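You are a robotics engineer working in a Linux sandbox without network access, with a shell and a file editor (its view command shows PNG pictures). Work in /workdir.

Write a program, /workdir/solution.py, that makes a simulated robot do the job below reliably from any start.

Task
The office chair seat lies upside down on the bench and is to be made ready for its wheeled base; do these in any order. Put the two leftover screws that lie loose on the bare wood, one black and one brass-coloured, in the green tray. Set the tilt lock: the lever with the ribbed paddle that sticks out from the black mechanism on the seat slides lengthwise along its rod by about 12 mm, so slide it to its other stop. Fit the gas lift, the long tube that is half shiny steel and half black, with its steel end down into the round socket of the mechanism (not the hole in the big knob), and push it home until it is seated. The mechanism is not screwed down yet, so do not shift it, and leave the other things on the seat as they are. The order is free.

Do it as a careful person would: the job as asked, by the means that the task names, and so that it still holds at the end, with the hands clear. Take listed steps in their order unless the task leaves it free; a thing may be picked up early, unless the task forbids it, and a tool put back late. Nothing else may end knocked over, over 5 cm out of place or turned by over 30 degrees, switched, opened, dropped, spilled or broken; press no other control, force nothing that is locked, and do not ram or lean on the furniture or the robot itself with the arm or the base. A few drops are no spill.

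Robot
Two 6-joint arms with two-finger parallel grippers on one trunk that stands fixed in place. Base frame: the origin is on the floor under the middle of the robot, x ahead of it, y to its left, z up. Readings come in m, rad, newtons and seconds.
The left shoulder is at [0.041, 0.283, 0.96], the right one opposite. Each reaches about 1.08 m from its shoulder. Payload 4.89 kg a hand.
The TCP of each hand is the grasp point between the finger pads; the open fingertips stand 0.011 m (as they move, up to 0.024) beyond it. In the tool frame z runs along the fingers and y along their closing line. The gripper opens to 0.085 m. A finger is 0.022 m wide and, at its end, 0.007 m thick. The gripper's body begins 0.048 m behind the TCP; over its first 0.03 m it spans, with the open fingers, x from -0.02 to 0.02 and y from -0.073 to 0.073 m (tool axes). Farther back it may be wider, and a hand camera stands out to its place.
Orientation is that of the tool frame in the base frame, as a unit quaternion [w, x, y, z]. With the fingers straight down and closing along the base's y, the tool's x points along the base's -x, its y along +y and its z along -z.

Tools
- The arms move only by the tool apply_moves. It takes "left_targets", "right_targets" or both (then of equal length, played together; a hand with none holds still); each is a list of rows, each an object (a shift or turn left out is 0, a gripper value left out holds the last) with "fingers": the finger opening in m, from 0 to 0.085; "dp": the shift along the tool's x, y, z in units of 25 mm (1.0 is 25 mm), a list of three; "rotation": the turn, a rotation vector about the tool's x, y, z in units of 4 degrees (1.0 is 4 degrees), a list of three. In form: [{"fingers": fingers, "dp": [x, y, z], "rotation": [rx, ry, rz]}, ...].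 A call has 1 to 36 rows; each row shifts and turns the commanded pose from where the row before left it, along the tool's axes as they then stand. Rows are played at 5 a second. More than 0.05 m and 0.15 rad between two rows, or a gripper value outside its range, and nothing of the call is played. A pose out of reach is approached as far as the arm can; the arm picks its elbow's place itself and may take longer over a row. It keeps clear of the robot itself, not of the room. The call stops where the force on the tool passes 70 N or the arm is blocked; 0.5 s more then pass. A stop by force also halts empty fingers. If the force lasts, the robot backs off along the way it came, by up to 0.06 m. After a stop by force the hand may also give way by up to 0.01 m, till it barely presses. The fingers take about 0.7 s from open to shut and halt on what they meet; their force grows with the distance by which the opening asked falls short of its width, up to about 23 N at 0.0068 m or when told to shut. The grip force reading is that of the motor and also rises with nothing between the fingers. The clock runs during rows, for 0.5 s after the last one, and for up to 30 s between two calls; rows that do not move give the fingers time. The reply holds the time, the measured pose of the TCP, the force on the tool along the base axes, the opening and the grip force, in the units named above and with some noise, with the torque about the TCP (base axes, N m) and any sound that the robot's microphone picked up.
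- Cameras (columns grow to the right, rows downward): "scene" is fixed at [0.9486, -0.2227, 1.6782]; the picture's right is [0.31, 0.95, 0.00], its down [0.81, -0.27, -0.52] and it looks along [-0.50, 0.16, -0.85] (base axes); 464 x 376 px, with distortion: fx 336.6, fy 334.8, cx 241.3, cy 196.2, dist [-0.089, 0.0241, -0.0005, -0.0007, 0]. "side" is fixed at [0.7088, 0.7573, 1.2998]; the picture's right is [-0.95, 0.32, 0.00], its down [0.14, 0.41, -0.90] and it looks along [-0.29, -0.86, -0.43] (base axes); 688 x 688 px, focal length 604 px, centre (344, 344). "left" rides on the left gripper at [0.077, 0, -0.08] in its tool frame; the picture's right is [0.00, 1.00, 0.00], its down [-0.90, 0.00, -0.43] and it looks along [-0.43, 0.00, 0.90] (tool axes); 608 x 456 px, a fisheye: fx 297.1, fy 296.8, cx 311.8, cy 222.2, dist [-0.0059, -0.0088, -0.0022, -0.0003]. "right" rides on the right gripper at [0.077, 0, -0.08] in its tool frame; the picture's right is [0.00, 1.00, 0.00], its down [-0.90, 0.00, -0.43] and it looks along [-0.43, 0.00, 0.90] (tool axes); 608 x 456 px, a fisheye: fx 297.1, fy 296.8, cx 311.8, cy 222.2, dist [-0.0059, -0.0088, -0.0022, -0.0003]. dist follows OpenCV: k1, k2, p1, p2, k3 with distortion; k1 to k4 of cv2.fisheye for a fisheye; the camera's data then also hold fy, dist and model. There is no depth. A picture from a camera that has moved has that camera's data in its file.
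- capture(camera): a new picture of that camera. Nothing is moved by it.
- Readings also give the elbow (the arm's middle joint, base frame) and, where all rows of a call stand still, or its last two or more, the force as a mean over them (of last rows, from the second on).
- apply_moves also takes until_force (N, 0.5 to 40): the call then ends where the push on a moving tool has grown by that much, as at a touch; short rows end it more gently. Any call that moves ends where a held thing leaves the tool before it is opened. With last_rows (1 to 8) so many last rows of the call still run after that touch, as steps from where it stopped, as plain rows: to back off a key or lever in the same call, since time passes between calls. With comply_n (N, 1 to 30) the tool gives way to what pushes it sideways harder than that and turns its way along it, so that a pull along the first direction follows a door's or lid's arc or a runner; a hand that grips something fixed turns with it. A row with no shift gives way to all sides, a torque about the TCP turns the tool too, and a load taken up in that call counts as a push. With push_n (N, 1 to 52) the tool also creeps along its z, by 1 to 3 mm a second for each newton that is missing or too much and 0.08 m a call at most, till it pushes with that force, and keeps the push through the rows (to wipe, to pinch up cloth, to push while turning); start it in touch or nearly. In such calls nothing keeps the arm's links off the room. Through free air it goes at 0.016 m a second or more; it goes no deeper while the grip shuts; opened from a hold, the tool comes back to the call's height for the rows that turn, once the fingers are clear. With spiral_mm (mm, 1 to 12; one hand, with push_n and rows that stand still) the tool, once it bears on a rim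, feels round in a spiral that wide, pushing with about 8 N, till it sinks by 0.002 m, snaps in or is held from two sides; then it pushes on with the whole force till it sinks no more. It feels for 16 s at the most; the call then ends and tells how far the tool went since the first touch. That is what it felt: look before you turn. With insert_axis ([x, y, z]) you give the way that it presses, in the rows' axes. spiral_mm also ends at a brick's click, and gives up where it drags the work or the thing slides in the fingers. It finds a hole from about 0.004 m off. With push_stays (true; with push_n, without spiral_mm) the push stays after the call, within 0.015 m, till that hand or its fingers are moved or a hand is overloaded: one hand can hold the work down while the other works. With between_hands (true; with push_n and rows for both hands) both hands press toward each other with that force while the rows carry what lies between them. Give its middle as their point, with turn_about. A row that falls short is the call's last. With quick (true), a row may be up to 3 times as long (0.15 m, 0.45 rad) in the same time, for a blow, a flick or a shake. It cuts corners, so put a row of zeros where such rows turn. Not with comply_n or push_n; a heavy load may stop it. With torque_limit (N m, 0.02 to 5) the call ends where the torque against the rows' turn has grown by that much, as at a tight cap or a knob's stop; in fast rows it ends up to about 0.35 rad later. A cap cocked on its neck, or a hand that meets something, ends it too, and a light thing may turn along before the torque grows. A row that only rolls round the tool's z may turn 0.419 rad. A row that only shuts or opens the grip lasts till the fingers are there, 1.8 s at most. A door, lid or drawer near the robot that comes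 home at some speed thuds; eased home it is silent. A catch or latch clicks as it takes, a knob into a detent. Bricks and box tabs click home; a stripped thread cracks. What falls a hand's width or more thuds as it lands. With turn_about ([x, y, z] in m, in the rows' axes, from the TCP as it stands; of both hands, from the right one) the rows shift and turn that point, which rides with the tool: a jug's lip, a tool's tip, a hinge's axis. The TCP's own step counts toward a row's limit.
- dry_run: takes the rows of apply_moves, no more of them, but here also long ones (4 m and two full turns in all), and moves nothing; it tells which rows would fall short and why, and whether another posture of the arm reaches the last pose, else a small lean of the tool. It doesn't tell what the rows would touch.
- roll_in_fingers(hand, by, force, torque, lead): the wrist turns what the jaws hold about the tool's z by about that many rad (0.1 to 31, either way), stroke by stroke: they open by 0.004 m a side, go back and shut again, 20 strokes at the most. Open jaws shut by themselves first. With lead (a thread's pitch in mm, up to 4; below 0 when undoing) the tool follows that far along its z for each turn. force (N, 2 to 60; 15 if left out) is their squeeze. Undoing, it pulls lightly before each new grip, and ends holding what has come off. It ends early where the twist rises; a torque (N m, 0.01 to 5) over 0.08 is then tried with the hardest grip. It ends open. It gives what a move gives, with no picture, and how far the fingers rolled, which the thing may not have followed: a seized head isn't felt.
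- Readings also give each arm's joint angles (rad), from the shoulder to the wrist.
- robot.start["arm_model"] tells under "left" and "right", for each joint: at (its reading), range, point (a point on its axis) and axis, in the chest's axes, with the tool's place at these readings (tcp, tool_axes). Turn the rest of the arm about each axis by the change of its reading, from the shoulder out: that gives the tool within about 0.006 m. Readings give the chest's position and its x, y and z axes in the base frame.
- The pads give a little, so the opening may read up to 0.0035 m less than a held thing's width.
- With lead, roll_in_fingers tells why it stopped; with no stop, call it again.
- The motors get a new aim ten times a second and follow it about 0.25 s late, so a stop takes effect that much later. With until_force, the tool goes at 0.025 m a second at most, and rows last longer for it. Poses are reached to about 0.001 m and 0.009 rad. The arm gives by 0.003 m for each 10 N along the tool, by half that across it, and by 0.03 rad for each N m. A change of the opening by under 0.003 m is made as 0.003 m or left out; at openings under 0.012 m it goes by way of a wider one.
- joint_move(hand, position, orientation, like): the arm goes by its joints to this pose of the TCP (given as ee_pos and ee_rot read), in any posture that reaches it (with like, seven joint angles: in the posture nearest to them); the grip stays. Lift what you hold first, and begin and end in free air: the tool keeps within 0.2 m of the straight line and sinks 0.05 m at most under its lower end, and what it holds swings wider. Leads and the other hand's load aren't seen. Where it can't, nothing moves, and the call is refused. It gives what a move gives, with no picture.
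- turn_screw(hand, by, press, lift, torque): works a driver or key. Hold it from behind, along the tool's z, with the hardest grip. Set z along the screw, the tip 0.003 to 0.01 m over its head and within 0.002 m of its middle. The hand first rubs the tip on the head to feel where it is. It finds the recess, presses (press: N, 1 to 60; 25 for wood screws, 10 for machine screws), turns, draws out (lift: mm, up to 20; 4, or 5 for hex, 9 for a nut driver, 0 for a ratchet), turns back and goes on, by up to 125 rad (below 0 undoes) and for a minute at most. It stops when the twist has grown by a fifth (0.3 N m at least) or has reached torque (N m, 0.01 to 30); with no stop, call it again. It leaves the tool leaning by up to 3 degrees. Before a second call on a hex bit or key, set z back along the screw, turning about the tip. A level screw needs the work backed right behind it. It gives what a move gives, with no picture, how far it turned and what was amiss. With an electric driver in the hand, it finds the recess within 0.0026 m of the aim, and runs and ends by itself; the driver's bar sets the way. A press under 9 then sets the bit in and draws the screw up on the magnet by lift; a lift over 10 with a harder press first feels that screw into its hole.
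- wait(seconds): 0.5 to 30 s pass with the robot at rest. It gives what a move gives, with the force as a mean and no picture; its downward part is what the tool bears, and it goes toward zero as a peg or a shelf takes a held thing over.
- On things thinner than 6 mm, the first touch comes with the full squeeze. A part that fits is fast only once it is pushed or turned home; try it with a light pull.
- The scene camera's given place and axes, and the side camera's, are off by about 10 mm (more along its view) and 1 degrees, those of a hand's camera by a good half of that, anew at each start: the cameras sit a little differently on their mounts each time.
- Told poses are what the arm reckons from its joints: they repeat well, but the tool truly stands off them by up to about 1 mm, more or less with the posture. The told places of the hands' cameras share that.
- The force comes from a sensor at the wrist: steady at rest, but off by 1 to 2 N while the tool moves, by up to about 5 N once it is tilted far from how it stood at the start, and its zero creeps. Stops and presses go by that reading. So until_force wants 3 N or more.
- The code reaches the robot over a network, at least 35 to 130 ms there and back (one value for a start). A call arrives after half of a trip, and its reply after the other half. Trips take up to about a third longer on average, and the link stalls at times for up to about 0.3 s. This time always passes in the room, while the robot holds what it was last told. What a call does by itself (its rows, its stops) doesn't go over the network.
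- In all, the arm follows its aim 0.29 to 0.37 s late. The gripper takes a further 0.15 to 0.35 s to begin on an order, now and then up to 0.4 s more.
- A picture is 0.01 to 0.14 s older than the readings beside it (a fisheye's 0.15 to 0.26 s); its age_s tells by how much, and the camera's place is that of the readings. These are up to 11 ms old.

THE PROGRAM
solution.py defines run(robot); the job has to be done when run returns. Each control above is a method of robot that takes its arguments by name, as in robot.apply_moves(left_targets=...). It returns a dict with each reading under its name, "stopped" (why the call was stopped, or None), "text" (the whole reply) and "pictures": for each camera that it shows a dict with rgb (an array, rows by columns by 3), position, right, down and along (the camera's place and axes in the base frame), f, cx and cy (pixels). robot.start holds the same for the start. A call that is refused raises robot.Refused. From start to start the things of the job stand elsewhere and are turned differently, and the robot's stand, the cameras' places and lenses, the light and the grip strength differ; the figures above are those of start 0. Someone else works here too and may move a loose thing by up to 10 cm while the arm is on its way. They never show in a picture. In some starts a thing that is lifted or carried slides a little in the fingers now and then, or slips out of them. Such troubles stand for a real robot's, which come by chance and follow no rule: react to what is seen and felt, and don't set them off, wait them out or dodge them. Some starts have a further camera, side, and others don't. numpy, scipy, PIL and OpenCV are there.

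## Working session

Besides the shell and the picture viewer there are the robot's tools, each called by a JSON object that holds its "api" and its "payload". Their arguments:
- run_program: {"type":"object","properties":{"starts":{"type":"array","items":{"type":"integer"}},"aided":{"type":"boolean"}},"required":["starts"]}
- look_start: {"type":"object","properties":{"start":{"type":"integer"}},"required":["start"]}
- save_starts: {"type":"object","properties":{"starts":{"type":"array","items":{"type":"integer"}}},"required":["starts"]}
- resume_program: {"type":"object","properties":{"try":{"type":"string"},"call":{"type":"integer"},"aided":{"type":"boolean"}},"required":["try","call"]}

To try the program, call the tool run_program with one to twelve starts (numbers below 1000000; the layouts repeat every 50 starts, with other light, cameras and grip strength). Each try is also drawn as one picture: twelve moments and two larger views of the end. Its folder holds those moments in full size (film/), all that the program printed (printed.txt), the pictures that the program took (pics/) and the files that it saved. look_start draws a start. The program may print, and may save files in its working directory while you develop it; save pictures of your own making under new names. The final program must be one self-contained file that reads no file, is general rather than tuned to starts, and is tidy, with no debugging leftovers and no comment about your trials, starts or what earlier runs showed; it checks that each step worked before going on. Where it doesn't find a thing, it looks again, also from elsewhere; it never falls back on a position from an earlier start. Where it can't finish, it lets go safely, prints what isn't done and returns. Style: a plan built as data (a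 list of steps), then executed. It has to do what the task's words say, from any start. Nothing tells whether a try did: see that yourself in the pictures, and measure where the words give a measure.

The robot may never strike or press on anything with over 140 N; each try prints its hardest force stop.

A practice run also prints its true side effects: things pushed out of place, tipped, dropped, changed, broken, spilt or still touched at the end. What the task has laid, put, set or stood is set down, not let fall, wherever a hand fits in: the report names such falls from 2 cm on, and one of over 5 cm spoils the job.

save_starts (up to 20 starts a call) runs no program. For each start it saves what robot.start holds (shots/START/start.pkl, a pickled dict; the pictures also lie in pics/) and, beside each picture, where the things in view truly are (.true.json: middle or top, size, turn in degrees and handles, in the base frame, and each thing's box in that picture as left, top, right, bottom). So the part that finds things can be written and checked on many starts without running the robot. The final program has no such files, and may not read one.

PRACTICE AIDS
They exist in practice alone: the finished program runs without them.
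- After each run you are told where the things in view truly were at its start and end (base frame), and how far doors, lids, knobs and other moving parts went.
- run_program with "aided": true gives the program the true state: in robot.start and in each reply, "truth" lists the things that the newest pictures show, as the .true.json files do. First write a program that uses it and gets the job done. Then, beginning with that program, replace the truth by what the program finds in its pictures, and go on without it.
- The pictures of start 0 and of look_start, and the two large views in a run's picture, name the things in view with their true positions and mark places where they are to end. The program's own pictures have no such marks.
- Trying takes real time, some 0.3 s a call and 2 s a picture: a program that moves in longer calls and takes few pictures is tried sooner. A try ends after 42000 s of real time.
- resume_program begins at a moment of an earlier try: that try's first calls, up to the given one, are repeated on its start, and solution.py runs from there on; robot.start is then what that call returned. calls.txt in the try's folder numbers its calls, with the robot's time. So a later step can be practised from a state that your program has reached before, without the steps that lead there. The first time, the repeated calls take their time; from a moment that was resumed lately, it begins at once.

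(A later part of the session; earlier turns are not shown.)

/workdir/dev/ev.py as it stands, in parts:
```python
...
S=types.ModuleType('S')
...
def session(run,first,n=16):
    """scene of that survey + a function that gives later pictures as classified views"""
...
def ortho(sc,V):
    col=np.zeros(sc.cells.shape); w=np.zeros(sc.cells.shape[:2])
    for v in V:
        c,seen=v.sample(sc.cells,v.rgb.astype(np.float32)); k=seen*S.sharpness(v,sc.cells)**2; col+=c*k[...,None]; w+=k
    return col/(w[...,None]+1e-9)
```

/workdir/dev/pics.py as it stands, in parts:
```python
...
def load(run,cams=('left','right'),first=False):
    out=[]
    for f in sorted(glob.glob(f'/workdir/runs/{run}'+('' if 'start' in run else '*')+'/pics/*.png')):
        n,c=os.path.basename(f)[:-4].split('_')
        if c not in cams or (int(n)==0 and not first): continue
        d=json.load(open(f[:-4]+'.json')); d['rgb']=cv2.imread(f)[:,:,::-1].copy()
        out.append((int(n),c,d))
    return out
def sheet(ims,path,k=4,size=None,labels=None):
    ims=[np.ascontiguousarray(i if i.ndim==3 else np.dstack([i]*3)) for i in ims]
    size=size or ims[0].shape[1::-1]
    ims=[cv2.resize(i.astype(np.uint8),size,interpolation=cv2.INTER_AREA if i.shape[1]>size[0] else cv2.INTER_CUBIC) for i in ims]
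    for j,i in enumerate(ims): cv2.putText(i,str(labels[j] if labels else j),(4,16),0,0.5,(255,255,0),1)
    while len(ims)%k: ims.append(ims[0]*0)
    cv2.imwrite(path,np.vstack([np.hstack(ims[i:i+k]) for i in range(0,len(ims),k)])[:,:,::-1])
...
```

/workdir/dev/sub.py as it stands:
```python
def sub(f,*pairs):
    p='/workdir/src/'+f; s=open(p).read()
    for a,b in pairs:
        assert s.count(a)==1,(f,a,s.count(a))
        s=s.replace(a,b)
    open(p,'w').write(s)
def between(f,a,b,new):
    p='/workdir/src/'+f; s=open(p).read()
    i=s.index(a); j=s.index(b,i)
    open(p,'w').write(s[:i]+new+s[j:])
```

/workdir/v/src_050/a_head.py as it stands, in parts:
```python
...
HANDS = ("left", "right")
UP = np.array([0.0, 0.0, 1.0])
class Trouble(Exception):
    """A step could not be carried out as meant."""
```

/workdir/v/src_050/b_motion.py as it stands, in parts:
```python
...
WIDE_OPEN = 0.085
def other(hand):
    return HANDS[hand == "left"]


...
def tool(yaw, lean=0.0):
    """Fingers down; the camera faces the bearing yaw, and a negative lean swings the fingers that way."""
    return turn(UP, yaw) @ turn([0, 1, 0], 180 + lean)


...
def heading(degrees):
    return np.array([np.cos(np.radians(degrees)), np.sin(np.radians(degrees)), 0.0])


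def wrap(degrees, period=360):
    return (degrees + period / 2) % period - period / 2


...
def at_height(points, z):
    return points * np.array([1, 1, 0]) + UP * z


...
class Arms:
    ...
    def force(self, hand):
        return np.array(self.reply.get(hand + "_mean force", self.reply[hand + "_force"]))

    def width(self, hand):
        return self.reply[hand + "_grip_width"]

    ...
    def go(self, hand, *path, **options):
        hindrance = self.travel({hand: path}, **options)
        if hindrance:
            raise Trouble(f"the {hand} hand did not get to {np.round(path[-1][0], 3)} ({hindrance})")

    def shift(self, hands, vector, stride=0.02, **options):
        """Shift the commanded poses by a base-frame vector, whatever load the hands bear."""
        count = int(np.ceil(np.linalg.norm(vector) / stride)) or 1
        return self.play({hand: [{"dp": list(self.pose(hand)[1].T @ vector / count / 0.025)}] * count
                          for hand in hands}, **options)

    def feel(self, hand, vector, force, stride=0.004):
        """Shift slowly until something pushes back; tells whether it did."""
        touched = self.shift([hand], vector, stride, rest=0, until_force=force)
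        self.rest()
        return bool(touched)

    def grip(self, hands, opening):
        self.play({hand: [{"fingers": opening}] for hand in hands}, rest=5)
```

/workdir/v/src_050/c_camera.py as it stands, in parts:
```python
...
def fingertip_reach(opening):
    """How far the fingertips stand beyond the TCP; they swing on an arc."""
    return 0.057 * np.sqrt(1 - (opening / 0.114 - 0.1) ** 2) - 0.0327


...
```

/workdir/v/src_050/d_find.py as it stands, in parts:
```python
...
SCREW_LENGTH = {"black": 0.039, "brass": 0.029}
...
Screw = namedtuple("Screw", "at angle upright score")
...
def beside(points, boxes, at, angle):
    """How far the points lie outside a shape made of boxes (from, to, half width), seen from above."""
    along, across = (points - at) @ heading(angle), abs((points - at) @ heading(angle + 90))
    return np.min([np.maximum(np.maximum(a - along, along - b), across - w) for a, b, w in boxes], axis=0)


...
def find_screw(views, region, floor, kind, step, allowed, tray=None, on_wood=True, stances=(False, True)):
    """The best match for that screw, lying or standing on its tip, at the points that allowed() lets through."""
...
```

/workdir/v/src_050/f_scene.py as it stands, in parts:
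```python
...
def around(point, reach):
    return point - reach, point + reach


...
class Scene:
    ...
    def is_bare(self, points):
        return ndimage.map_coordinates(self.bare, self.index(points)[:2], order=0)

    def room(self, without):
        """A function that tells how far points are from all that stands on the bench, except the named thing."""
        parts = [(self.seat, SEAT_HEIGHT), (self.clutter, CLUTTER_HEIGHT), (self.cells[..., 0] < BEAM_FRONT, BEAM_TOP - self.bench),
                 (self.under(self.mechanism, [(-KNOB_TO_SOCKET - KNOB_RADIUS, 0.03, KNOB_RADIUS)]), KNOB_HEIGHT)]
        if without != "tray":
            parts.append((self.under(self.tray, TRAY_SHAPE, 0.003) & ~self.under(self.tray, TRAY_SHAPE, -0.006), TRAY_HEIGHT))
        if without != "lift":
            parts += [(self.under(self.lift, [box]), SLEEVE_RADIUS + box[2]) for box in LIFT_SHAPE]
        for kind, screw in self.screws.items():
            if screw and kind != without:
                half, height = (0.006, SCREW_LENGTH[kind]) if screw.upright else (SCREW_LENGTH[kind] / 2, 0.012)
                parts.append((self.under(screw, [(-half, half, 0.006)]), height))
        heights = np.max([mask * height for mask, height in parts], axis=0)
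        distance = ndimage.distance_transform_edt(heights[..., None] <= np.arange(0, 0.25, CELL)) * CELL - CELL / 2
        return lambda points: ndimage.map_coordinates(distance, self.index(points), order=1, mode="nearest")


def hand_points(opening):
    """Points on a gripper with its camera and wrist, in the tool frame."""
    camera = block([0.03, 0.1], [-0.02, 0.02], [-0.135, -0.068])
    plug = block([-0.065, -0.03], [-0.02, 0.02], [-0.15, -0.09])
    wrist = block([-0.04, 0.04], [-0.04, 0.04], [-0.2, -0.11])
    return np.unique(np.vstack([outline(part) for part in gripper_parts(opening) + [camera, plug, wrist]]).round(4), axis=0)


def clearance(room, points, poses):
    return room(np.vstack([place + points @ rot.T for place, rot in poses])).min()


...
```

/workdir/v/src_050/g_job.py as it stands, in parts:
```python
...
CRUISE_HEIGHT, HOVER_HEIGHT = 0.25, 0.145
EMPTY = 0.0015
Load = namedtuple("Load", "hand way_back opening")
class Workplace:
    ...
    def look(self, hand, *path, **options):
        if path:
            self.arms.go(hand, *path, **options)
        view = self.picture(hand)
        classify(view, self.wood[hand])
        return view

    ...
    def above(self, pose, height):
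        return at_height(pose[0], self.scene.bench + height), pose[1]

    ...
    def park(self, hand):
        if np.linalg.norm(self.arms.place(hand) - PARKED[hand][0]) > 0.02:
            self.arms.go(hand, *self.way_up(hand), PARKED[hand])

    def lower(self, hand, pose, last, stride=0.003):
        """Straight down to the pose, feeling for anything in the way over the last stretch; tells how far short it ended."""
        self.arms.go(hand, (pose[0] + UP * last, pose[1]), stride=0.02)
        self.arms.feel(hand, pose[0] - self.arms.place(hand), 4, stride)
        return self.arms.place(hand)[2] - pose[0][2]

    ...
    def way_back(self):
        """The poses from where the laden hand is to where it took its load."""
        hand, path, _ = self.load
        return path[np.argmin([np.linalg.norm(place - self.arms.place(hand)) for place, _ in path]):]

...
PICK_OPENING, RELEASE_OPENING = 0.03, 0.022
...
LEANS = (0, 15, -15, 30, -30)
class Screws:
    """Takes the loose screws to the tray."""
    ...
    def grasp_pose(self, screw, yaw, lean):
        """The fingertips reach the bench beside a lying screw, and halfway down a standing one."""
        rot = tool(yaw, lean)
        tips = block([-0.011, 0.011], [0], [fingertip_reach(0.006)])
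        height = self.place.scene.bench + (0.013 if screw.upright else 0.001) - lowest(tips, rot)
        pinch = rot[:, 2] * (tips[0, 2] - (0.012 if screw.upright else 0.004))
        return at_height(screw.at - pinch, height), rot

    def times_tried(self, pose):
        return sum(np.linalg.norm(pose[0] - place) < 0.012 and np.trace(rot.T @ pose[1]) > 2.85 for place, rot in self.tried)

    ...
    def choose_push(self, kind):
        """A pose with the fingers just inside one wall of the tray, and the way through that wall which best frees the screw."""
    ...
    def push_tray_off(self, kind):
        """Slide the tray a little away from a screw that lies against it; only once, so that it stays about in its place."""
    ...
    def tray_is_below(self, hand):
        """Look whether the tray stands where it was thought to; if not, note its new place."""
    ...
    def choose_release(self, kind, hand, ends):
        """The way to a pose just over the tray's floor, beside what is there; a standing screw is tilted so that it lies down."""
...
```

```bash
cd /workdir && cat > dev/t1.py <<'E'
from ev import *
import itertools
sc,V,view=session('052_start5940',53)
pickle.dump(sc,open('/workdir/v/sc5940.pkl','wb')) if False else None
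print(sc.bench,sc.tray,sc.screws)
kind='black'
screw=sc.screws[kind]
print('gap',S.beside(screw.at,S.TRAY_SHAPE,sc.tray.at,sc.tray.angle))
class P: scene=sc; arms=None
s=S.Screws(P)
room=sc.room(kind)
for op in (0.03,0.024,0.02,0.016):
    pts=S.hand_points(op)
    print('opening',op)
    for skew in (0,18,-18,30,-30,45,-45):
        print(skew,[round(1000*S.clearance(room,pts,[s.grasp_pose(screw,S.wrap(screw.angle+flip+skew),lean)]),1) for flip in (0,180) for lean in S.LEANS])
tray=sc.tray; room=sc.room('tray'); points=S.hand_points(0.03)
gap=S.beside(screw.at,S.TRAY_SHAPE,tray.at,tray.angle)
for quarter in range(4):
    angle,(deep,wide)=tray.angle+90*quarter,np.roll([0.065,0.045],quarter)
    way=S.heading(angle)
    gained=S.beside(screw.at,S.TRAY_SHAPE,tray.at+way*S.TRAY_PUSH,tray.angle)-gap
    for d in (0.01,0.015,0.02,0.025,0.034):
        front=tray.at+way*(deep+d)+np.linspace(-wide,wide,15)[:,None]*S.heading(angle+90)
        print(round(angle),d,round(gained,4),sc.is_bare(front).mean(),room(S.at_height(front,sc.bench+S.CELL)).min())
im=ortho(sc,V).clip(0,255).astype(np.uint8)
im2=im.copy(); im2[sc.bare]=(0.6*im2[sc.bare]+[0,80,0]).astype(np.uint8)
sheet([im[:130,30:170][::-1,::-1],im2[:130,30:170][::-1,::-1]],'/workdir/v/a.png',2,(700,650),['a','b'])
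E
dev/py dev/t1.py
```

```text
0.7487607651499633 Thing(at=array([ 0.395 , -0.1995,  0.7738]), angle=np.float64(92.6), score=np.float32(0.8764326)) {'black': Screw(at=array([ 0.412 , -0.1215,  0.7538]), angle=np.float64(12.0), upright=False, score=np.float32(0.688122)), 'brass': Screw(at=array([0.3385, 0.1905, 0.7748]), angle=0, upright=True, score=np.float32(0.7426218))}
gap 0.012148533645478396
opening 0.03
0 [np.float64(-2.0), np.float64(-2.0), np.float64(-2.0), np.float64(-2.0), np.float64(-2.0), np.float64(-2.0), np.float64(-2.0), np.float64(-2.0), np.float64(-2.0), np.float64(-2.0)]
18 [np.float64(-2.0), np.float64(-2.0), np.float64(-2.0), np.float64(-2.0), np.float64(-2.0), np.float64(-2.0), np.float64(-2.0), np.float64(-2.0), np.float64(-2.0), np.float64(-2.0)]
-18 [np.float64(-2.0), np.float64(-2.0), np.float64(-2.0), np.float64(-2.0), np.float64(-2.0), np.float64(-2.0), np.float64(-2.0), np.float64(-2.0), np.float64(-2.0), np.float64(-2.0)]
30 [np.float64(-2.0), np.float64(-2.0), np.float64(-2.0), np.float64(-2.0), np.float64(-2.0), np.float64(-2.0), np.float64(-2.0), np.float64(-2.0), np.float64(-2.0), np.float64(-2.0)]
-30 [np.float64(-2.0), np.float64(-2.0), np.float64(-2.0), np.float64(-2.0), np.float64(-2.0), np.float64(-2.0), np.float64(-2.0), np.float64(-2.0), np.float64(-2.0), np.float64(-2.0)]
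45 [np.float64(-2.0), np.float64(-2.0), np.float64(-2.0), np.float64(-2.0), np.float64(-2.0), np.float64(-2.0), np.float64(-2.0), np.float64(-2.0), np.float64(-2.0), np.float64(-2.0)]
-45 [np.float64(-2.0), np.float64(-2.0), np.float64(-2.0), np.float64(-2.0), np.float64(-2.0), np.float64(-2.0), np.float64(-2.0), np.float64(-2.0), np.float64(-2.0), np.float64(-2.0)]
opening 0.024
0 [np.float64(-2.0), np.float64(-2.0), np.float64(-2.0), np.float64(-2.0), np.float64(-2.0), np.float64(-2.0), np.float64(-2.0), np.float64(-2.0), np.float64(-2.0), np.float64(-2.0)]
18 [np.float64(-2.0), np.float64(-2.0), np.float64(-2.0), np.float64(-2.0), np.float64(-2.0), np.float64(-2.0), np.float64(-2.0), np.float64(-2.0), np.float64(-2.0), np.float64(-2.0)]
-18 [np.float64(-2.0), np.float64(-2.0), np.float64(-2.0), np.float64(-2.0), np.float64(-2.0), np.float64(-2.0), np.float64(-2.0), np.float64(-2.0), np.float64(-2.0), np.float64(-2.0)]
30 [np.float64(-2.0), np.float64(-2.0), np.float64(-2.0), np.float64(-2.0), np.float64(-2.0), np.float64(-2.0), np.float64(-2.0), np.float64(-2.0), np.float64(-2.0), np.float64(-2.0)]
-30 [np.float64(-2.0), np.float64(-2.0), np.float64(-2.0), np.float64(-2.0), np.float64(-2.0), np.float64(-2.0), np.float64(-2.0), np.float64(-2.0), np.float64(-2.0), np.float64(-2.0)]
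45 [np.float64(-2.0), np.float64(-2.0), np.float64(-2.0), np.float64(-2.0), np.float64(-2.0), np.float64(-2.0), np.float64(-2.0), np.float64(-2.0), np.float64(-2.0), np.float64(-2.0)]
-45 [np.float64(-2.0), np.float64(-2.0), np.float64(-2.0), np.float64(-2.0), np.float64(-2.0), np.float64(-2.0), np.float64(-2.0), np.float64(-2.0), np.float64(-2.0), np.float64(-2.0)]
opening 0.02
0 [np.float64(-2.0), np.float64(-2.0), np.float64(-2.0), np.float64(-2.0), np.float64(-2.0), np.float64(-2.0), np.float64(-2.0), np.float64(-2.0), np.float64(-2.0), np.float64(-2.0)]
18 [np.float64(-2.0), np.float64(-2.0), np.float64(-2.0), np.float64(-2.0), np.float64(-2.0), np.float64(-2.0), np.float64(-2.0), np.float64(-2.0), np.float64(-2.0), np.float64(-2.0)]
-18 [np.float64(-2.0), np.float64(-2.0), np.float64(-2.0), np.float64(-2.0), np.float64(-2.0), np.float64(-2.0), np.float64(-2.0), np.float64(-2.0), np.float64(-2.0), np.float64(-2.0)]
30 [np.float64(-2.0), np.float64(-2.0), np.float64(-2.0), np.float64(-2.0), np.float64(-2.0), np.float64(-2.0), np.float64(-2.0), np.float64(-2.0), np.float64(-2.0), np.float64(-2.0)]
-30 [np.float64(-2.0), np.float64(-2.0), np.float64(-2.0), np.float64(-2.0), np.float64(-2.0), np.float64(-2.0), np.float64(-2.0), np.float64(-2.0), np.float64(-2.0), np.float64(-2.0)]
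45 [np.float64(-2.0), np.float64(-2.0), np.float64(-2.0), np.float64(-2.0), np.float64(-2.0), np.float64(-2.0), np.float64(-2.0), np.float64(-2.0), np.float64(-2.0), np.float64(-2.0)]
-45 [np.float64(-2.0), np.float64(-2.0), np.float64(-2.0), np.float64(-2.0), np.float64(-2.0), np.float64(-2.0), np.float64(-2.0), np.float64(-2.0), np.float64(-2.0), np.float64(-2.0)]
opening 0.016
0 [np.float64(-2.0), np.float64(-2.0), np.float64(-2.0), np.float64(-2.0), np.float64(-2.0), np.float64(-2.0), np.float64(-2.0), np.float64(-2.0), np.float64(-2.0), np.float64(-2.0)]
18 [np.float64(-2.0), np.float64(-2.0), np.float64(-2.0), np.float64(-2.0), np.float64(-2.0), np.float64(-2.0), np.float64(-2.0), np.float64(-2.0), np.float64(-2.0), np.float64(-2.0)]
-18 [np.float64(-2.0), np.float64(-2.0), np.float64(-2.0), np.float64(-2.0), np.float64(-2.0), np.float64(-2.0), np.float64(-2.0), np.float64(-2.0), np.float64(-2.0), np.float64(-2.0)]
30 [np.float64(-2.0), np.float64(-2.0), np.float64(-2.0), np.float64(-2.0), np.float64(-2.0), np.float64(-2.0), np.float64(-2.0), np.float64(-2.0), np.float64(-2.0), np.float64(-2.0)]
-30 [np.float64(-2.0), np.float64(-2.0), np.float64(-2.0), np.float64(-2.0), np.float64(-2.0), np.float64(-2.0), np.float64(-2.0), np.float64(-2.0), np.float64(-2.0), np.float64(-2.0)]
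45 [np.float64(-2.0), np.float64(-2.0), np.float64(-2.0), np.float64(-2.0), np.float64(-2.0), np.float64(-2.0), np.float64(-2.0), np.float64(-2.0), np.float64(-2.0), np.float64(-2.0)]
-45 [np.float64(-2.0), np.float64(-2.0), np.float64(-2.0), np.float64(-2.0), np.float64(-2.0), np.float64(-2.0), np.float64(-2.0), np.float64(-2.0), np.float64(-2.0), np.float64(-2.0)]
93 0.01 -0.034 1.0 -0.0020000000000000005
93 0.015 -0.034 1.0 -0.002
93 0.02 -0.034 1.0 -0.00032413201334429684
93 0.025 -0.034 1.0 0.0027471475784973205
93 0.034 -0.034 1.0 0.011304999121725818
183 0.01 0.0 1.0 0.05550953289219571
183 0.015 0.0 1.0 0.06035841588761363
183 0.02 0.0 1.0 0.06523172031181955
183 0.025 0.0 1.0 0.07012108925253067
183 0.034 0.0 1.0 0.07895331265341826
273 0.01 0.034 0.4666666666666667 0.1328384381628573
273 0.015 0.034 0.2 0.13421076206353857
273 0.02 0.034 0.06666666666666667 0.13574432095113204
273 0.025 0.034 0.0 0.13743431329897937
273 0.034 0.034 0.0 0.14087533300675448
363 0.01 -0.0 1.0 0.018656428648553415
363 0.015 -0.0 1.0 0.023251025806527516
363 0.02 -0.0 1.0 0.027994128791373984
363 0.025 -0.0 1.0 0.0328054329996929
363 0.034 -0.0 1.0 0.04156897582645221
```

View /workdir/v/a.png

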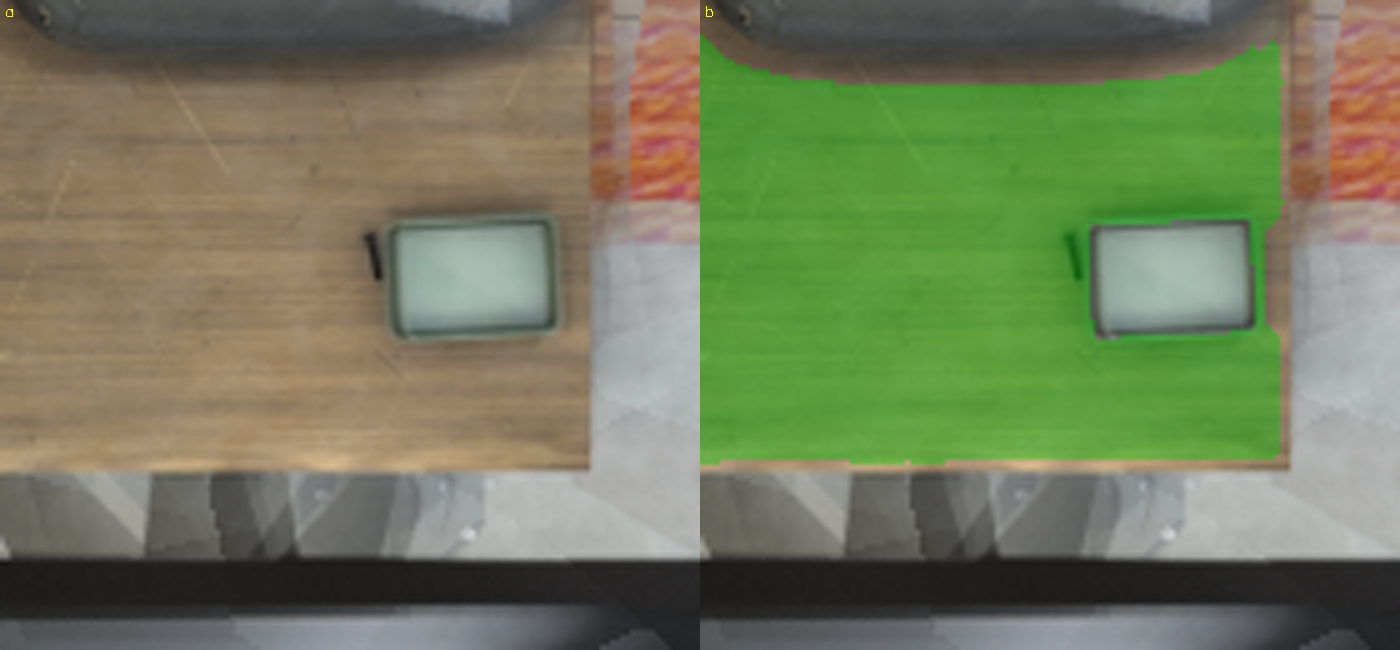

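```bash
cd /workdir && ls dev; for f in dev/st[1-4].py; do echo "== $f"; cat $f | head -50; done; grep -n "log(" src/g_job.py
```

```text
build.py
cam.py
e1.py
e2.py
e3.py
e4.py
e5.py
e6.py
ev.py
explib.py
h1.py
h2.py
intray.py
kin.py
l1.py
l2.py
l3.py
l4.py
l5.py
lint.py
logdefs.txt
mont.py
o1.py
peek.py
pics.py
py
rivals.py
show.py
st1.py
st2.py
st3.py
st4.py
st5.py
stage.py
sub.py
sumlog.sh
survey_tail.py
t1.py
t2.py
t3.py
t4.py
t_head.py
traylow.py
== dev/st1.py


def run(robot):
    """Test only: leave the lift turned on the bench, then let it slide in the fingers while upright."""
    place = Workplace(robot)
    fit = Fitting(place)
    scene = place.current_scene()
    fit.mechanism = scene.mechanism
    place.park("right")
    path = fit.pick()
    p, r = place.arms.pose("left")
    angle = 170 if scene.mechanism.at[0] > 0.85 else -25
    q = p + np.array([-0.09, 0.06, 0]) if angle > 90 else p + np.array([-0.08, 0.05, 0])
    place.arms.go("left", (p + UP * 0.13, r), (q + UP * 0.13, turn(UP, angle) @ r), (q + UP * 0.01, turn(UP, angle) @ r), stride=0.025, swing=0.1)
    place.arms.feel("left", UP * -0.015, 4)
    place.load = Load("left", [place.arms.pose("left")], 0.075)
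    place.put_back()
    mishaps = (Trouble, robot.Refused, ValueError, IndexError, cv2.error)
    for step in make_plan(place)[2:]:
        print(step.what, carry_out(step, mishaps))
== dev/st2.py


_survey = Workplace.survey


def stale_survey(self):
    """Test only: believe things to be where they are not, as if someone had moved them since."""
    _survey(self)
    s = self.scene
    if self.surveys == 1:
        s.screws["black"] = s.screws["black"]._replace(at=s.screws["black"].at + np.array([-0.015, 0.03, 0]))
    if self.surveys == 2:
        s.tray = s.tray._replace(at=s.tray.at + np.array([0.02, -0.085, 0]), angle=s.tray.angle + 25)
        s.lift = s.lift._replace(at=s.lift.at + np.array([-0.03, 0.04, 0]))


Workplace.survey = stale_survey
== dev/st3.py


def run(robot):
    """Test only: why do the reach queries fail from here?"""
    place = Workplace(robot)
    fit, arms = Fitting(place), place.arms
    print(robot.start["left_joint angles"], robot.start["left_elbow"], arms.place("left"), arms.place("right"))
    place.scene = type("S", (), {"bench": 0.7505})()
    lift = Thing(np.array([0.6415, 0.2645, 0.7755]), 0.8, 1)
    fit.mechanism = Thing(np.array([0.919, -0.0545, 0.8785]), -4, 1)
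    grasp = fit.grasp_pose(lift)
    fit.axis = grasp[1].T @ heading(0.8)
    fit.tip = -fit.axis * 0.225
    path = next(fit.ways_upright(lift, grasp))
    full = place.way_to("left", grasp) + [grasp] + path + fit.way_over_seat(path[-1][0] + path[-1][1] @ fit.tip)
    for again in range(2):
        poses = [arms.pose("left")] + full
        print([np.round(p, 2).tolist() for p, _ in poses_along(poses, 0.3, 0.6)])
        print(robot.dry_run(left_targets=rows_along(poses, 0.3, 0.6))["text"][:700])
        place.park("left")
        print(arms.reply["left_joint angles"])
== dev/st4.py


# staged: lift only; the fingers are loosened for a moment in a chosen guarded leg
_plan = make_plan
def make_plan(place):
    return _plan(place)[2:]
_play = Arms.play
_state = {"n": 0}
def _staged(self, rows, rest=3, **options):
    if options.get("until_force") == 6:
        _state["n"] += 1
        leg, at = _state["leg"]
        if _state["n"] == leg:
            own = [dict(r) for r in rows["left"]]
            k = min(int(len(own) * at), len(own) - 2)
            own[k]["fingers"] = 0.054
            own[k + 1]["fingers"] = 0.0
            log("STAGED loosening at row", k, "of", len(own), self.force("left"))
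            out = _play(self, {"left": own}, rest, **options)
            log("after", self.force("left"), self.width("left"))
            _play(self, {"left": [{"fingers": 0.0}]}, 5)
            log("regripped", self.force("left"), self.width("left"))
            return out
    return _play(self, rows, rest, **options)
Arms.play = _staged
_run = run
def run(robot):
    _state["leg"] = [(1, 0.3), (2, 0.2), (3, 0.6)][int(abs(robot.start["left_ee_pos"][0]) * 1e4) % 3]
    log("leg", _state["leg"])
    _run(robot)
62:        log("scene", bench, self.scene.tray, self.scene.lift, self.scene.mechanism, self.scene.screws)
200:        log("push tray", push)
213:        log("tray", tray, (tray.at - scene.tray.at) * 1000)
231:        log("close", kind, hand, yaw, lean, seen, (seen.at - screw.at) * 1000)
242:            log("touch", (self.arms.place(hand) - pose[0]) * 1000, self.arms.force(hand))
247:        log("gripped", self.arms.width(hand), (place - pose[0]) * 1000, self.arms.force(hand))
284:            log("release", pose[0], yaw_of(pose[1]), pose[1][2, 2], len(path))
290:        log("lowered", (self.arms.place(hand) - pose[0]) * 1000, self.arms.width(hand))
309:        log("in tray", kind, tray, screw)
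```

```bash
cd /workdir && dev/py dev/pics.py 052_start5940 33 58 61 69
```

```text
(no output)
```

View /workdir/v/a.png

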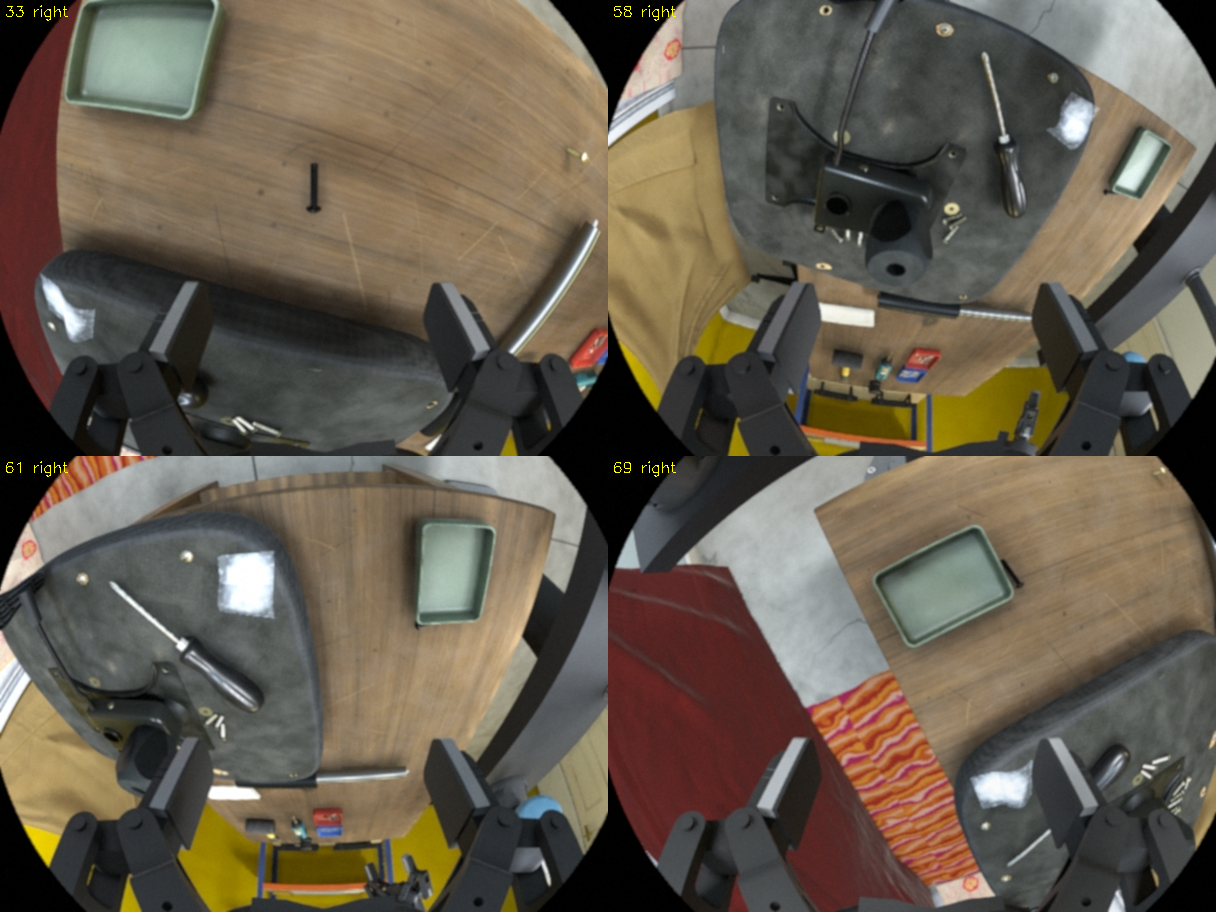

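```bash
cd /workdir && cp -r src v/src_052 && sed -n 112,262p src/g_job.py; grep -n "room(" src/*.py
```

```text
            if self.way_up(hand):
                self.arms.travel({hand: self.way_up(hand)})


# ---------------------------------------------------------------- the job: screws

PICK_OPENING, RELEASE_OPENING = 0.03, 0.022
TRAY_PUSH = 0.034
LEANS = (0, 15, -15, 30, -30)


class Screws:
    """Takes the loose screws to the tray."""

    def __init__(self, place):
        self.place = place
        self.arms = place.arms
        self.stowed = []
        self.tried = []
        self.tray_pushed = False

    def stow(self, kind):
        scene = self.place.current_scene()
        if not scene.tray:
            raise Trouble("the tray is not to be seen")
        hand = "right"
        if scene.screws[kind]:
            hand, ends = self.pick(kind)
            self.lay_down(kind, hand, ends)
        if not self.lies_in_tray(kind, hand):
            raise Trouble(f"the {kind} screw is not to be seen in the tray")

    def grasp_pose(self, screw, yaw, lean):
        """The fingertips reach the bench beside a lying screw, and halfway down a standing one."""
        rot = tool(yaw, lean)
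        tips = block([-0.011, 0.011], [0], [fingertip_reach(0.006)])
        height = self.place.scene.bench + (0.013 if screw.upright else 0.001) - lowest(tips, rot)
        pinch = rot[:, 2] * (tips[0, 2] - (0.012 if screw.upright else 0.004))
        return at_height(screw.at - pinch, height), rot

    def times_tried(self, pose):
        return sum(np.linalg.norm(pose[0] - place) < 0.012 and np.trace(rot.T @ pose[1]) > 2.85 for place, rot in self.tried)

    def choose_grasp(self, kind):
        scene = self.place.scene
        screw, room, points = scene.screws[kind], scene.room(kind), hand_points(PICK_OPENING)
        yaws = ([(yaw, 0) for yaw in range(-150, 151, 15)] if screw.upright else
                [(wrap(screw.angle + flip + skew), skew) for flip in (0, 180) for skew in (0, 18, -18)])
        nearer = "left" if screw.at[1] > 0.15 else "right"
        options = []
        for (yaw, skew), lean, hand in itertools.product(yaws, LEANS, HANDS):
            pose = self.grasp_pose(screw, yaw, lean)
            free = clearance(room, points, [pose])
            if free > 0:
                cost = abs(lean) / 60 + abs(skew) / 30 + abs(yaw) / 200 + (hand != nearer) - 120 * min(free, 0.02)
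                options.append((cost + 2 * self.times_tried(pose), hand, yaw, lean))
        for _, hand, yaw, lean in sorted(options)[:30]:
            self.place.park(other(hand))
            pose = self.grasp_pose(screw, yaw, lean)
            over_tray = self.place.above((scene.tray.at, tool(0)), HOVER_HEIGHT)
            if self.arms.can_follow(hand, self.place.way_to(hand, pose) + [pose, over_tray]):
                return hand, yaw, lean
        return None

    def choose_push(self, kind):
        """A pose with the fingers just inside one wall of the tray, and the way through that wall which best frees the screw."""
        scene = self.place.scene
        tray, room, points = scene.tray, scene.room("tray"), hand_points(PICK_OPENING)
        gap = beside(scene.screws[kind].at, TRAY_SHAPE, tray.at, tray.angle)
        options = []
        for quarter, flip in itertools.product(range(4), (0, 180)):
            angle, (deep, wide) = tray.angle + 90 * quarter, np.roll([TRAY_LENGTH / 2, TRAY_WIDTH / 2], quarter)
            way = heading(angle)
            gained = beside(scene.screws[kind].at, TRAY_SHAPE, tray.at + way * TRAY_PUSH, tray.angle) - gap
            front = tray.at + way * (deep + TRAY_PUSH) + np.linspace(-wide, wide, 15)[:, None] * heading(angle + 90)
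            pose = at_height(tray.at + way * (deep - 0.024), scene.bench + 0.014 + fingertip_reach(PICK_OPENING)), tool(wrap(angle + flip))
            if (gap < 0.04 and gained > 0.015 and scene.is_bare(front).all() and room(at_height(front, scene.bench + CELL)).min() > 0.004
                    and clearance(room, points, [pose, (pose[0] + way * (TRAY_PUSH + 0.011), pose[1])]) > 0.003):
                options.append((abs(wrap(angle + flip)) / 200 - 100 * gained, pose, way))
        for _, pose, way in sorted(options, key=lambda option: option[0]):
            if self.arms.can_follow("right", self.place.way_to("right", pose) + [pose, (pose[0] + way * TRAY_PUSH, pose[1])]):
                return pose, way
        return None

    def push_tray_off(self, kind):
        """Slide the tray a little away from a screw that lies against it; only once, so that it stays about in its place."""
        self.place.park("left")
        push = None if self.tray_pushed else self.choose_push(kind)
        log("push tray", push)
        if push:
            pose, way = push
            self.arms.go("right", *self.place.way_to("right", pose), opening=PICK_OPENING)
            if self.tray_is_below("right") and self.place.lower("right", pose, 0.04) < 0.004:
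                self.tray_pushed = True
                self.arms.feel("right", way * (TRAY_PUSH + 0.011), 5)
                self.arms.shift(["right"], way * -0.008)

    def tray_is_below(self, hand):
        """Look whether the tray stands where it was thought to; if not, note its new place."""
        scene = self.place.scene
        tray = find_tray([self.place.look(hand)], around(scene.tray.at, 0.22), scene.bench)
        log("tray", tray, (tray.at - scene.tray.at) * 1000)
        if np.linalg.norm(tray.at - scene.tray.at) < 0.008 and abs(wrap(tray.angle - scene.tray.angle, 180)) < 8:
            return True
        if tray.score < 0.3:
            raise Trouble("the tray is no longer where it was")
        scene.tray = tray
        return False

    def pick(self, kind):
        """Take the screw; gives the hand and the screw's ends in that hand's frame."""
        scene = self.place.scene
        screw, grasp = scene.screws[kind], self.choose_grasp(kind)
        if not grasp:
            self.push_tray_off(kind)
            raise Trouble(f"no hand fitted around the {kind} screw")
        hand, yaw, lean = grasp
        view = self.place.look(hand, *self.place.way_to(hand, self.grasp_pose(screw, yaw, lean)), opening=WIDE_OPEN)
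        seen = find_screw([view], around(screw.at, 0.04), scene.bench, kind, 0.0007, scene.is_bare, scene.tray, stances=[screw.upright])
        log("close", kind, hand, yaw, lean, seen, (seen.at - screw.at) * 1000)
        if seen.score < 0.35 or np.linalg.norm(seen.at - screw.at) > 0.007:
            raise Trouble(f"the {kind} screw is no longer where it was")
        screw = screw._replace(at=(screw.at + seen.at) / 2)
        pose = self.grasp_pose(screw, yaw, lean)
        self.tried.append(pose)
        self.arms.go(hand, self.place.above(pose, HOVER_HEIGHT - 0.01), opening=PICK_OPENING)
        if self.place.lower(hand, (pose[0] + UP * (0 if screw.upright else 0.004), pose[1]), 0.1, 0.005) > 0.004:
            raise Trouble(f"something is in the way to the {kind} screw")
        if not screw.upright:
            self.arms.feel(hand, UP * -0.009, 3, 0.001)
            log("touch", (self.arms.place(hand) - pose[0]) * 1000, self.arms.force(hand))
            self.arms.shift([hand], UP * 0.001)
        self.arms.grip([hand], 0.0)
        place, rot = self.arms.pose(hand)
        self.place.load = Load(hand, [(place, rot)], PICK_OPENING)
        log("gripped", self.arms.width(hand), (place - pose[0]) * 1000, self.arms.force(hand))
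        if not EMPTY < self.arms.width(hand) < 0.016:
            raise Trouble(f"the fingers missed the {kind} screw")
        foot, length = at_height(screw.at, scene.bench), SCREW_LENGTH[kind]
        ends = [foot, foot + UP * length] if screw.upright else [foot + side * heading(yaw) * length / 2 for side in (-1, 1)]
        return hand, (np.array(ends) - place) @ rot

    def choose_release(self, kind, hand, ends):
        """The way to a pose just over the tray's floor, beside what is there; a standing screw is tilted so that it lies down."""
        scene = self.place.scene
        here = self.arms.pose(hand)
        room, points = scene.room(kind), np.vstack([hand_points(RELEASE_OPENING), ends])
        axis = heading(scene.tray.angle)
        spot = scene.tray.at + axis * (-0.02 if self.stowed and self.stowed[-1] @ axis > 0 else 0.02)
        options = []
        for yaw, lean in itertools.product(range(-165, 166, 15), LEANS):
src/f_scene.py:73:    def room(self, without):
src/f_scene.py:99:    return room(np.vstack([place + points @ rot.T for place, rot in poses])).min()
src/g_job.py:157:        screw, room, points = scene.screws[kind], scene.room(kind), hand_points(PICK_OPENING)
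src/g_job.py:179:        tray, room, points = scene.tray, scene.room("tray"), hand_points(PICK_OPENING)
src/g_job.py:188:            if (gap < 0.04 and gained > 0.015 and scene.is_bare(front).all() and room(at_height(front, scene.bench + CELL)).min() > 0.004
src/g_job.py:258:        room, points = scene.room(kind), np.vstack([hand_points(RELEASE_OPENING), ends])
src/h_lift.py:108:        room, hand, grasp = scene.room("lift"), hand_points(SLEEVE_OPENING), self.grasp_pose(scene.lift)
src/h_lift.py:126:        lift, room, narrow, wide = scene.lift, scene.room("lift"), hand_points(STEEL_OPENING), hand_points(SLEEVE_OPENING)
```

```bash
cd /workdir && cat > dev/t1.py <<'E'
from ev import *
import itertools
from multiprocessing import Pool
def job(run):
    sc,V,view=session(run,2)
    kind='black'
    class A:
        def can_follow(s,*a): return True
    class P:
        scene=sc; arms=A()
        def way_to(*a): return []
    s=S.Screws(P)
    room=sc.room(kind)
    tray=sc.tray; sc.tray=None; room2=sc.room(kind); sc.tray=tray
    p30,p60=S.hand_points(0.03),S.hand_points(0.06)
    rng=np.random.default_rng(1)
    cells=sc.cells[sc.bare]; cells=cells[(cells[:,1]<0.3)&(cells[:,0]<0.7)]
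    near=cells[room(cells+S.UP*0.004)<0.04]
    out=[]
    for c in near[rng.choice(len(near),260)]:
        screw=S.Screw(c+[*rng.uniform(-.002,.002,2),0.005],rng.uniform(0,180),False,1)
        ends=screw.at+np.outer([-1,0,1],S.heading(screw.angle))*0.0195
        if S.beside(ends,S.TRAY_SHAPE,tray.at,tray.angle).min()<0.002: continue
        if S.beside(ends,S.LIFT_SHAPE,sc.lift.at,sc.lift.angle).min()<-0.008: continue
        g=max(S.clearance(room,p30,[s.grasp_pose(screw,S.wrap(screw.angle+f+k),l)]) for f in (0,180) for k in (0,18,-18) for l in S.LEANS)>0
        d=p=d0=False
        if not g:
            for yaw,lean in itertools.product(range(-180,180,10),(0,15,30)):
                pl,rot=s.grasp_pose(screw,yaw,lean); way=S.heading(yaw)
                if sc.is_bare((screw.at+way*0.06)[None])[0] and S.clearance(room2,p60,[(pl,rot)])>0 and S.clearance(room,p60,[(pl+way*o,rot) for o in (0.018,0.04)])>0.001:
                    d=True; d0|=lean<20
            old=sc.screws[kind]; sc.screws[kind]=screw; p=s.choose_push(kind) is not None; sc.screws[kind]=old
        what='tray' if S.beside(screw.at,S.TRAY_SHAPE,tray.at,tray.angle)<0.035 else 'lift' if S.beside(screw.at,S.LIFT_SHAPE,sc.lift.at,sc.lift.angle)<0.035 else 'seat'
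        out.append((what,g,d0,d,p,screw.at))
    return run,out
runs=['052_start5940','052_start5001','052_start5506','052_start5728','052_start5839','052_start6011','052_start6135','052_start5334']
with Pool(4) as pool: R=pool.map(job,runs)
for run,out in R:
    for what in ('tray','lift','seat'):
        o=np.array([x[1:5] for x in out if x[0]==what]).reshape(-1,4)
        n=~o[:,0]
        print(run,what,len(o),'no grasp',n.sum(),'drag15',o[n,1].sum(),'drag30',o[n,2].sum(),'push',o[n,3].sum(),'push only',(o[n,3]&~o[n,1]).sum(),'none',(~o[n,3]&~o[n,1]).sum())
E
nproc; time dev/py dev/t1.py
```

```text
2
052_start5940 tray 53 no grasp 22 drag15 22 drag30 22 push 15 push only 0 none 0
052_start5940 lift 54 no grasp 18 drag15 7 drag30 7 push 0 push only 0 none 11
052_start5940 seat 128 no grasp 49 drag15 40 drag30 41 push 0 push only 0 none 9
052_start5001 tray 34 no grasp 20 drag15 13 drag30 15 push 12 push only 7 none 0
052_start5001 lift 41 no grasp 23 drag15 11 drag30 11 push 0 push only 0 none 12
052_start5001 seat 152 no grasp 54 drag15 30 drag30 40 push 0 push only 0 none 24
052_start5506 tray 67 no grasp 24 drag15 21 drag30 23 push 24 push only 3 none 0
052_start5506 lift 28 no grasp 12 drag15 3 drag30 3 push 0 push only 0 none 9
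052_start5506 seat 139 no grasp 57 drag15 32 drag30 34 push 1 push only 1 none 24
052_start5728 tray 45 no grasp 20 drag15 18 drag30 18 push 9 push only 2 none 0
052_start5728 lift 72 no grasp 25 drag15 12 drag30 12 push 0 push only 0 none 13
052_start5728 seat 123 no grasp 43 drag15 36 drag30 36 push 0 push only 0 none 7
052_start5839 tray 57 no grasp 24 drag15 15 drag30 17 push 23 push only 9 none 0
052_start5839 lift 44 no grasp 26 drag15 9 drag30 9 push 0 push only 0 none 17
052_start5839 seat 140 no grasp 53 drag15 23 drag30 34 push 0 push only 0 none 30
052_start6011 tray 20 no grasp 7 drag15 7 drag30 7 push 0 push only 0 none 0
052_start6011 lift 82 no grasp 35 drag15 24 drag30 24 push 0 push only 0 none 11
052_start6011 seat 145 no grasp 53 drag15 36 drag30 40 push 0 push only 0 none 17
052_start6135 tray 59 no grasp 21 drag15 21 drag30 21 push 21 push only 0 none 0
052_start6135 lift 53 no grasp 27 drag15 12 drag30 13 push 0 push only 0 none 15
052_start6135 seat 119 no grasp 42 drag15 31 drag30 32 push 2 push only 0 none 11
052_start5334 tray 37 no grasp 14 drag15 14 drag30 14 push 0 push only 0 none 0
052_start5334 lift 65 no grasp 22 drag15 13 drag30 13 push 0 push only 0 none 9
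052_start5334 seat 139 no grasp 49 drag15 34 drag30 40 push 0 push only 0 none 15
real	3m54.311s
user	7m3.647s
sys	0m33.601s
```

```bash
cd /workdir && cat > dev/t1.py <<'E'
from sub import *
sub('f_scene.py',
('''    def room(self, without):
        """A function that tells how far points are from all that stands on the bench, except the named thing."""''',
'''    def room(self, *without):
        """A function that tells how far points are from all that stands on the bench, except the named things."""'''),
('if without != "tray":','if "tray" not in without:'),
('if without != "lift":','if "lift" not in without:'),
('if screw and kind != without:','if screw and kind not in without:'))
sub('g_job.py',
('''PICK_OPENING, RELEASE_OPENING = 0.03, 0.022
TRAY_PUSH = 0.034
''','''PICK_OPENING, RELEASE_OPENING, DRAG_OPENING = 0.03, 0.022, 0.06
TRAY_PUSH, SIDE_STEP, DRAG_LENGTH = 0.034, 0.018, 0.045
'''),
('''        self.tray_pushed = False

    def stow''','''        self.dragged = self.tray_pushed = False

    def stow'''))
between('g_job.py','    def choose_grasp(self, kind):','    def choose_push(self, kind):','''    def best_in_reach(self, screw, options):
        """Of the grasps (cost, yaw, lean) the best that a hand can reach, as hand, yaw and lean; one that was tried ranks low."""
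        scene = self.place.scene
        nearer = "left" if screw.at[1] > 0.15 else "right"
        ranked = sorted((cost + (hand != nearer) + 2 * self.times_tried(self.grasp_pose(screw, yaw, lean)), hand, yaw, lean)
                        for cost, yaw, lean in options for hand in HANDS)
        for _, hand, yaw, lean in ranked[:30]:
            self.place.park(other(hand))
            pose = self.grasp_pose(screw, yaw, lean)
            over_tray = self.place.above((scene.tray.at, tool(0)), HOVER_HEIGHT)
            if self.arms.can_follow(hand, self.place.way_to(hand, pose) + [pose, over_tray]):
                return hand, yaw, lean
        return None

    def choose_grasp(self, kind):
        scene = self.place.scene
        screw, room, points = scene.screws[kind], scene.room(kind), hand_points(PICK_OPENING)
        yaws = ([(yaw, 0) for yaw in range(-150, 151, 15)] if screw.upright else
                [(wrap(screw.angle + flip + skew), skew) for flip in (0, 180) for skew in (0, 18, -18)])
        options = []
        for (yaw, skew), lean in itertools.product(yaws, LEANS):
            free = clearance(room, points, [self.grasp_pose(screw, yaw, lean)])
            if free > 0:
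                options.append((abs(lean) / 60 + abs(skew) / 30 + abs(yaw) / 200 - 120 * min(free, 0.02), yaw, lean))
        return self.best_in_reach(screw, options)

    def choose_drag(self, kind):
        """A wide grasp that comes in from the screw's free side, where it may touch the tray, and leaves the same way."""
        scene = self.place.scene
        screw, points = scene.screws[kind], hand_points(DRAG_OPENING)
        room, past_tray = scene.room(kind), scene.room(kind, "tray")
        options = []
        for yaw, lean in itertools.product(range(-175, 180, 10), (0, 15, 30)):
            (place, rot), way = self.grasp_pose(screw, yaw, lean), heading(yaw)
            first, last = (clearance(room, points, [(place + way * out, rot)]) for out in (SIDE_STEP, DRAG_LENGTH))
            ahead = screw.at + way * (DRAG_LENGTH + np.linspace(-0.015, 0.015, 5)[:, None])
            if min(first, last) > 0.001 and clearance(past_tray, points, [(place, rot)]) > 0 and scene.is_bare(ahead).all():
                options.append((lean / 20 + abs(yaw) / 400 - 120 * min(first, 0.015) - 40 * min(last, 0.035), yaw, lean))
        return self.best_in_reach(screw, options)

''')
between('g_job.py','    def push_tray_off(self, kind):','    def tray_is_below(self, hand):','''    def push_tray_off(self, kind):
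        """Slide the tray a little away from the screw, but only once, so that it stays about in its place; tells whether it set out to."""
        self.place.park("left")
        push = None if self.tray_pushed else self.choose_push(kind)
        log("push tray", push)
        if push:
            pose, way = push
            self.arms.go("right", *self.place.way_to("right", pose), opening=PICK_OPENING)
            if self.tray_is_below("right") and self.place.lower("right", pose, 0.04) < 0.004:
                self.tray_pushed = True
                self.arms.feel("right", way * (TRAY_PUSH + 0.011), 5)
                self.arms.shift(["right"], way * -0.008)
        return bool(push)

    def make_room(self, kind):
        """Draw the screw out from what it lies against; where that cannot be done or was of no use, move the tray off it."""
        drag = self.choose_drag(kind)
        log("drag", drag)
        if (self.dragged or not drag) and self.push_tray_off(kind):
            return
        if drag:
            hand, yaw, _ = drag
            self.dragged = True
            self.pinch(kind, drag, DRAG_OPENING, SIDE_STEP)
            self.arms.feel(hand, heading(yaw) * DRAG_LENGTH + UP * 0.002, 8)
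            log("dragged", self.arms.width(hand), self.arms.force(hand))
            self.place.load.way_back[:] = [self.arms.pose(hand)]

''')
between('g_job.py','    def pick(self, kind):','    def choose_release(self, kind, hand, ends):','''    def pinch(self, kind, grasp, opening, side_step=0.0):
        """See from above that the screw is still there, come down that far beside it, and shut the fingers on it; gives it as seen."""
        scene = self.place.scene
        screw, (hand, yaw, lean) = scene.screws[kind], grasp
        view = self.place.look(hand, *self.place.way_to(hand, self.grasp_pose(screw, yaw, lean)), opening=WIDE_OPEN)
        seen = find_screw([view], around(screw.at, 0.04), scene.bench, kind, 0.0007, scene.is_bare, scene.tray, stances=[screw.upright])
        log("close", kind, hand, yaw, lean, seen, (seen.at - screw.at) * 1000)
        if seen.score < 0.35 or np.linalg.norm(seen.at - screw.at) > 0.007:
            raise Trouble(f"the {kind} screw is no longer where it was")
        screw = screw._replace(at=(screw.at + seen.at) / 2)
        place, rot = self.grasp_pose(screw, yaw, lean)
        self.tried.append((place, rot))
        entry = place + heading(yaw) * side_step + UP * (0 if screw.upright else 0.004), rot
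        self.arms.go(hand, self.place.above(entry, HOVER_HEIGHT - 0.01), opening=opening)
        if self.place.lower(hand, entry, 0.1, 0.005) > 0.004:
            raise Trouble(f"something is in the way to the {kind} screw")
        if not screw.upright:
            swing = fingertip_reach(PICK_OPENING) - fingertip_reach(opening)
            self.arms.feel(hand, UP * -(0.009 + swing), 3, 0.001)
            log("touch", (self.arms.place(hand) - place) * 1000, self.arms.force(hand))
            self.arms.shift([hand], UP * (0.001 + swing))
        if side_step:
            self.arms.feel(hand, heading(yaw) * -side_step, 4)
        self.arms.grip([hand], 0.0)
        self.place.load = Load(hand, [self.arms.pose(hand)], opening)
        log("gripped", self.arms.width(hand), (self.arms.place(hand) - place) * 1000, self.arms.force(hand))
        if not EMPTY < self.arms.width(hand) < opening - 0.014:
            raise Trouble(f"the fingers missed the {kind} screw")
        return screw

    def pick(self, kind):
        """Take the screw; gives the hand and the screw's ends in that hand's frame."""
        grasp = self.choose_grasp(kind)
        if not grasp:
            self.make_room(kind)
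            raise Trouble(f"no hand fitted around the {kind} screw")
        hand, yaw, _ = grasp
        screw = self.pinch(kind, grasp, PICK_OPENING)
        foot, length = at_height(screw.at, self.place.scene.bench), SCREW_LENGTH[kind]
        ends = [foot, foot + UP * length] if screw.upright else [foot + side * heading(yaw) * length / 2 for side in (-1, 1)]
        place, rot = self.arms.pose(hand)
        return hand, (np.array(ends) - place) @ rot

''')
E
dev/py dev/t1.py && python3 dev/build.py && python3 dev/lint.py | head -8; cat dev/build.py; grep -n "" runs/052_start5940/calls.txt | sed -n 38,43p
```

```text
1524 lines
unused top: ['run']
unused methods: []
attrs only stored: []
log unused ['only'] undefined []
misses unused [] undefined ['pairs', 'views']
fit unused [] undefined ['darkness', 'boxes', 'views', 'evidence']
long lines [(122, 156)]
triple blanks 0 trailing ws 0
"""dev/build.py [final]: src/*.py -> solution.py (dev version with log(), or the stripped final one)"""
import glob,re,sys,ast
s=''.join(open(f).read() for f in sorted(glob.glob('/workdir/src/*.py')))
if 'final' in sys.argv:
    s=re.sub(r'^ *log\(.*\)\n','',s,flags=re.M)
    assert not re.search(r'(?<![.\w])log\(',s)
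else:
    s+=open('/workdir/dev/logdefs.txt').read()
ast.parse(s)
open('/workdir/solution.py','w').write(s)
print(len(s.splitlines()),'lines')
38:38 73.0 s apply_moves
39:39 74.4 s apply_moves
40:40 76.9 s apply_moves
41:41 79.2 s apply_moves
42:42 82.4 s apply_moves
43:43 82.4 s capture
```

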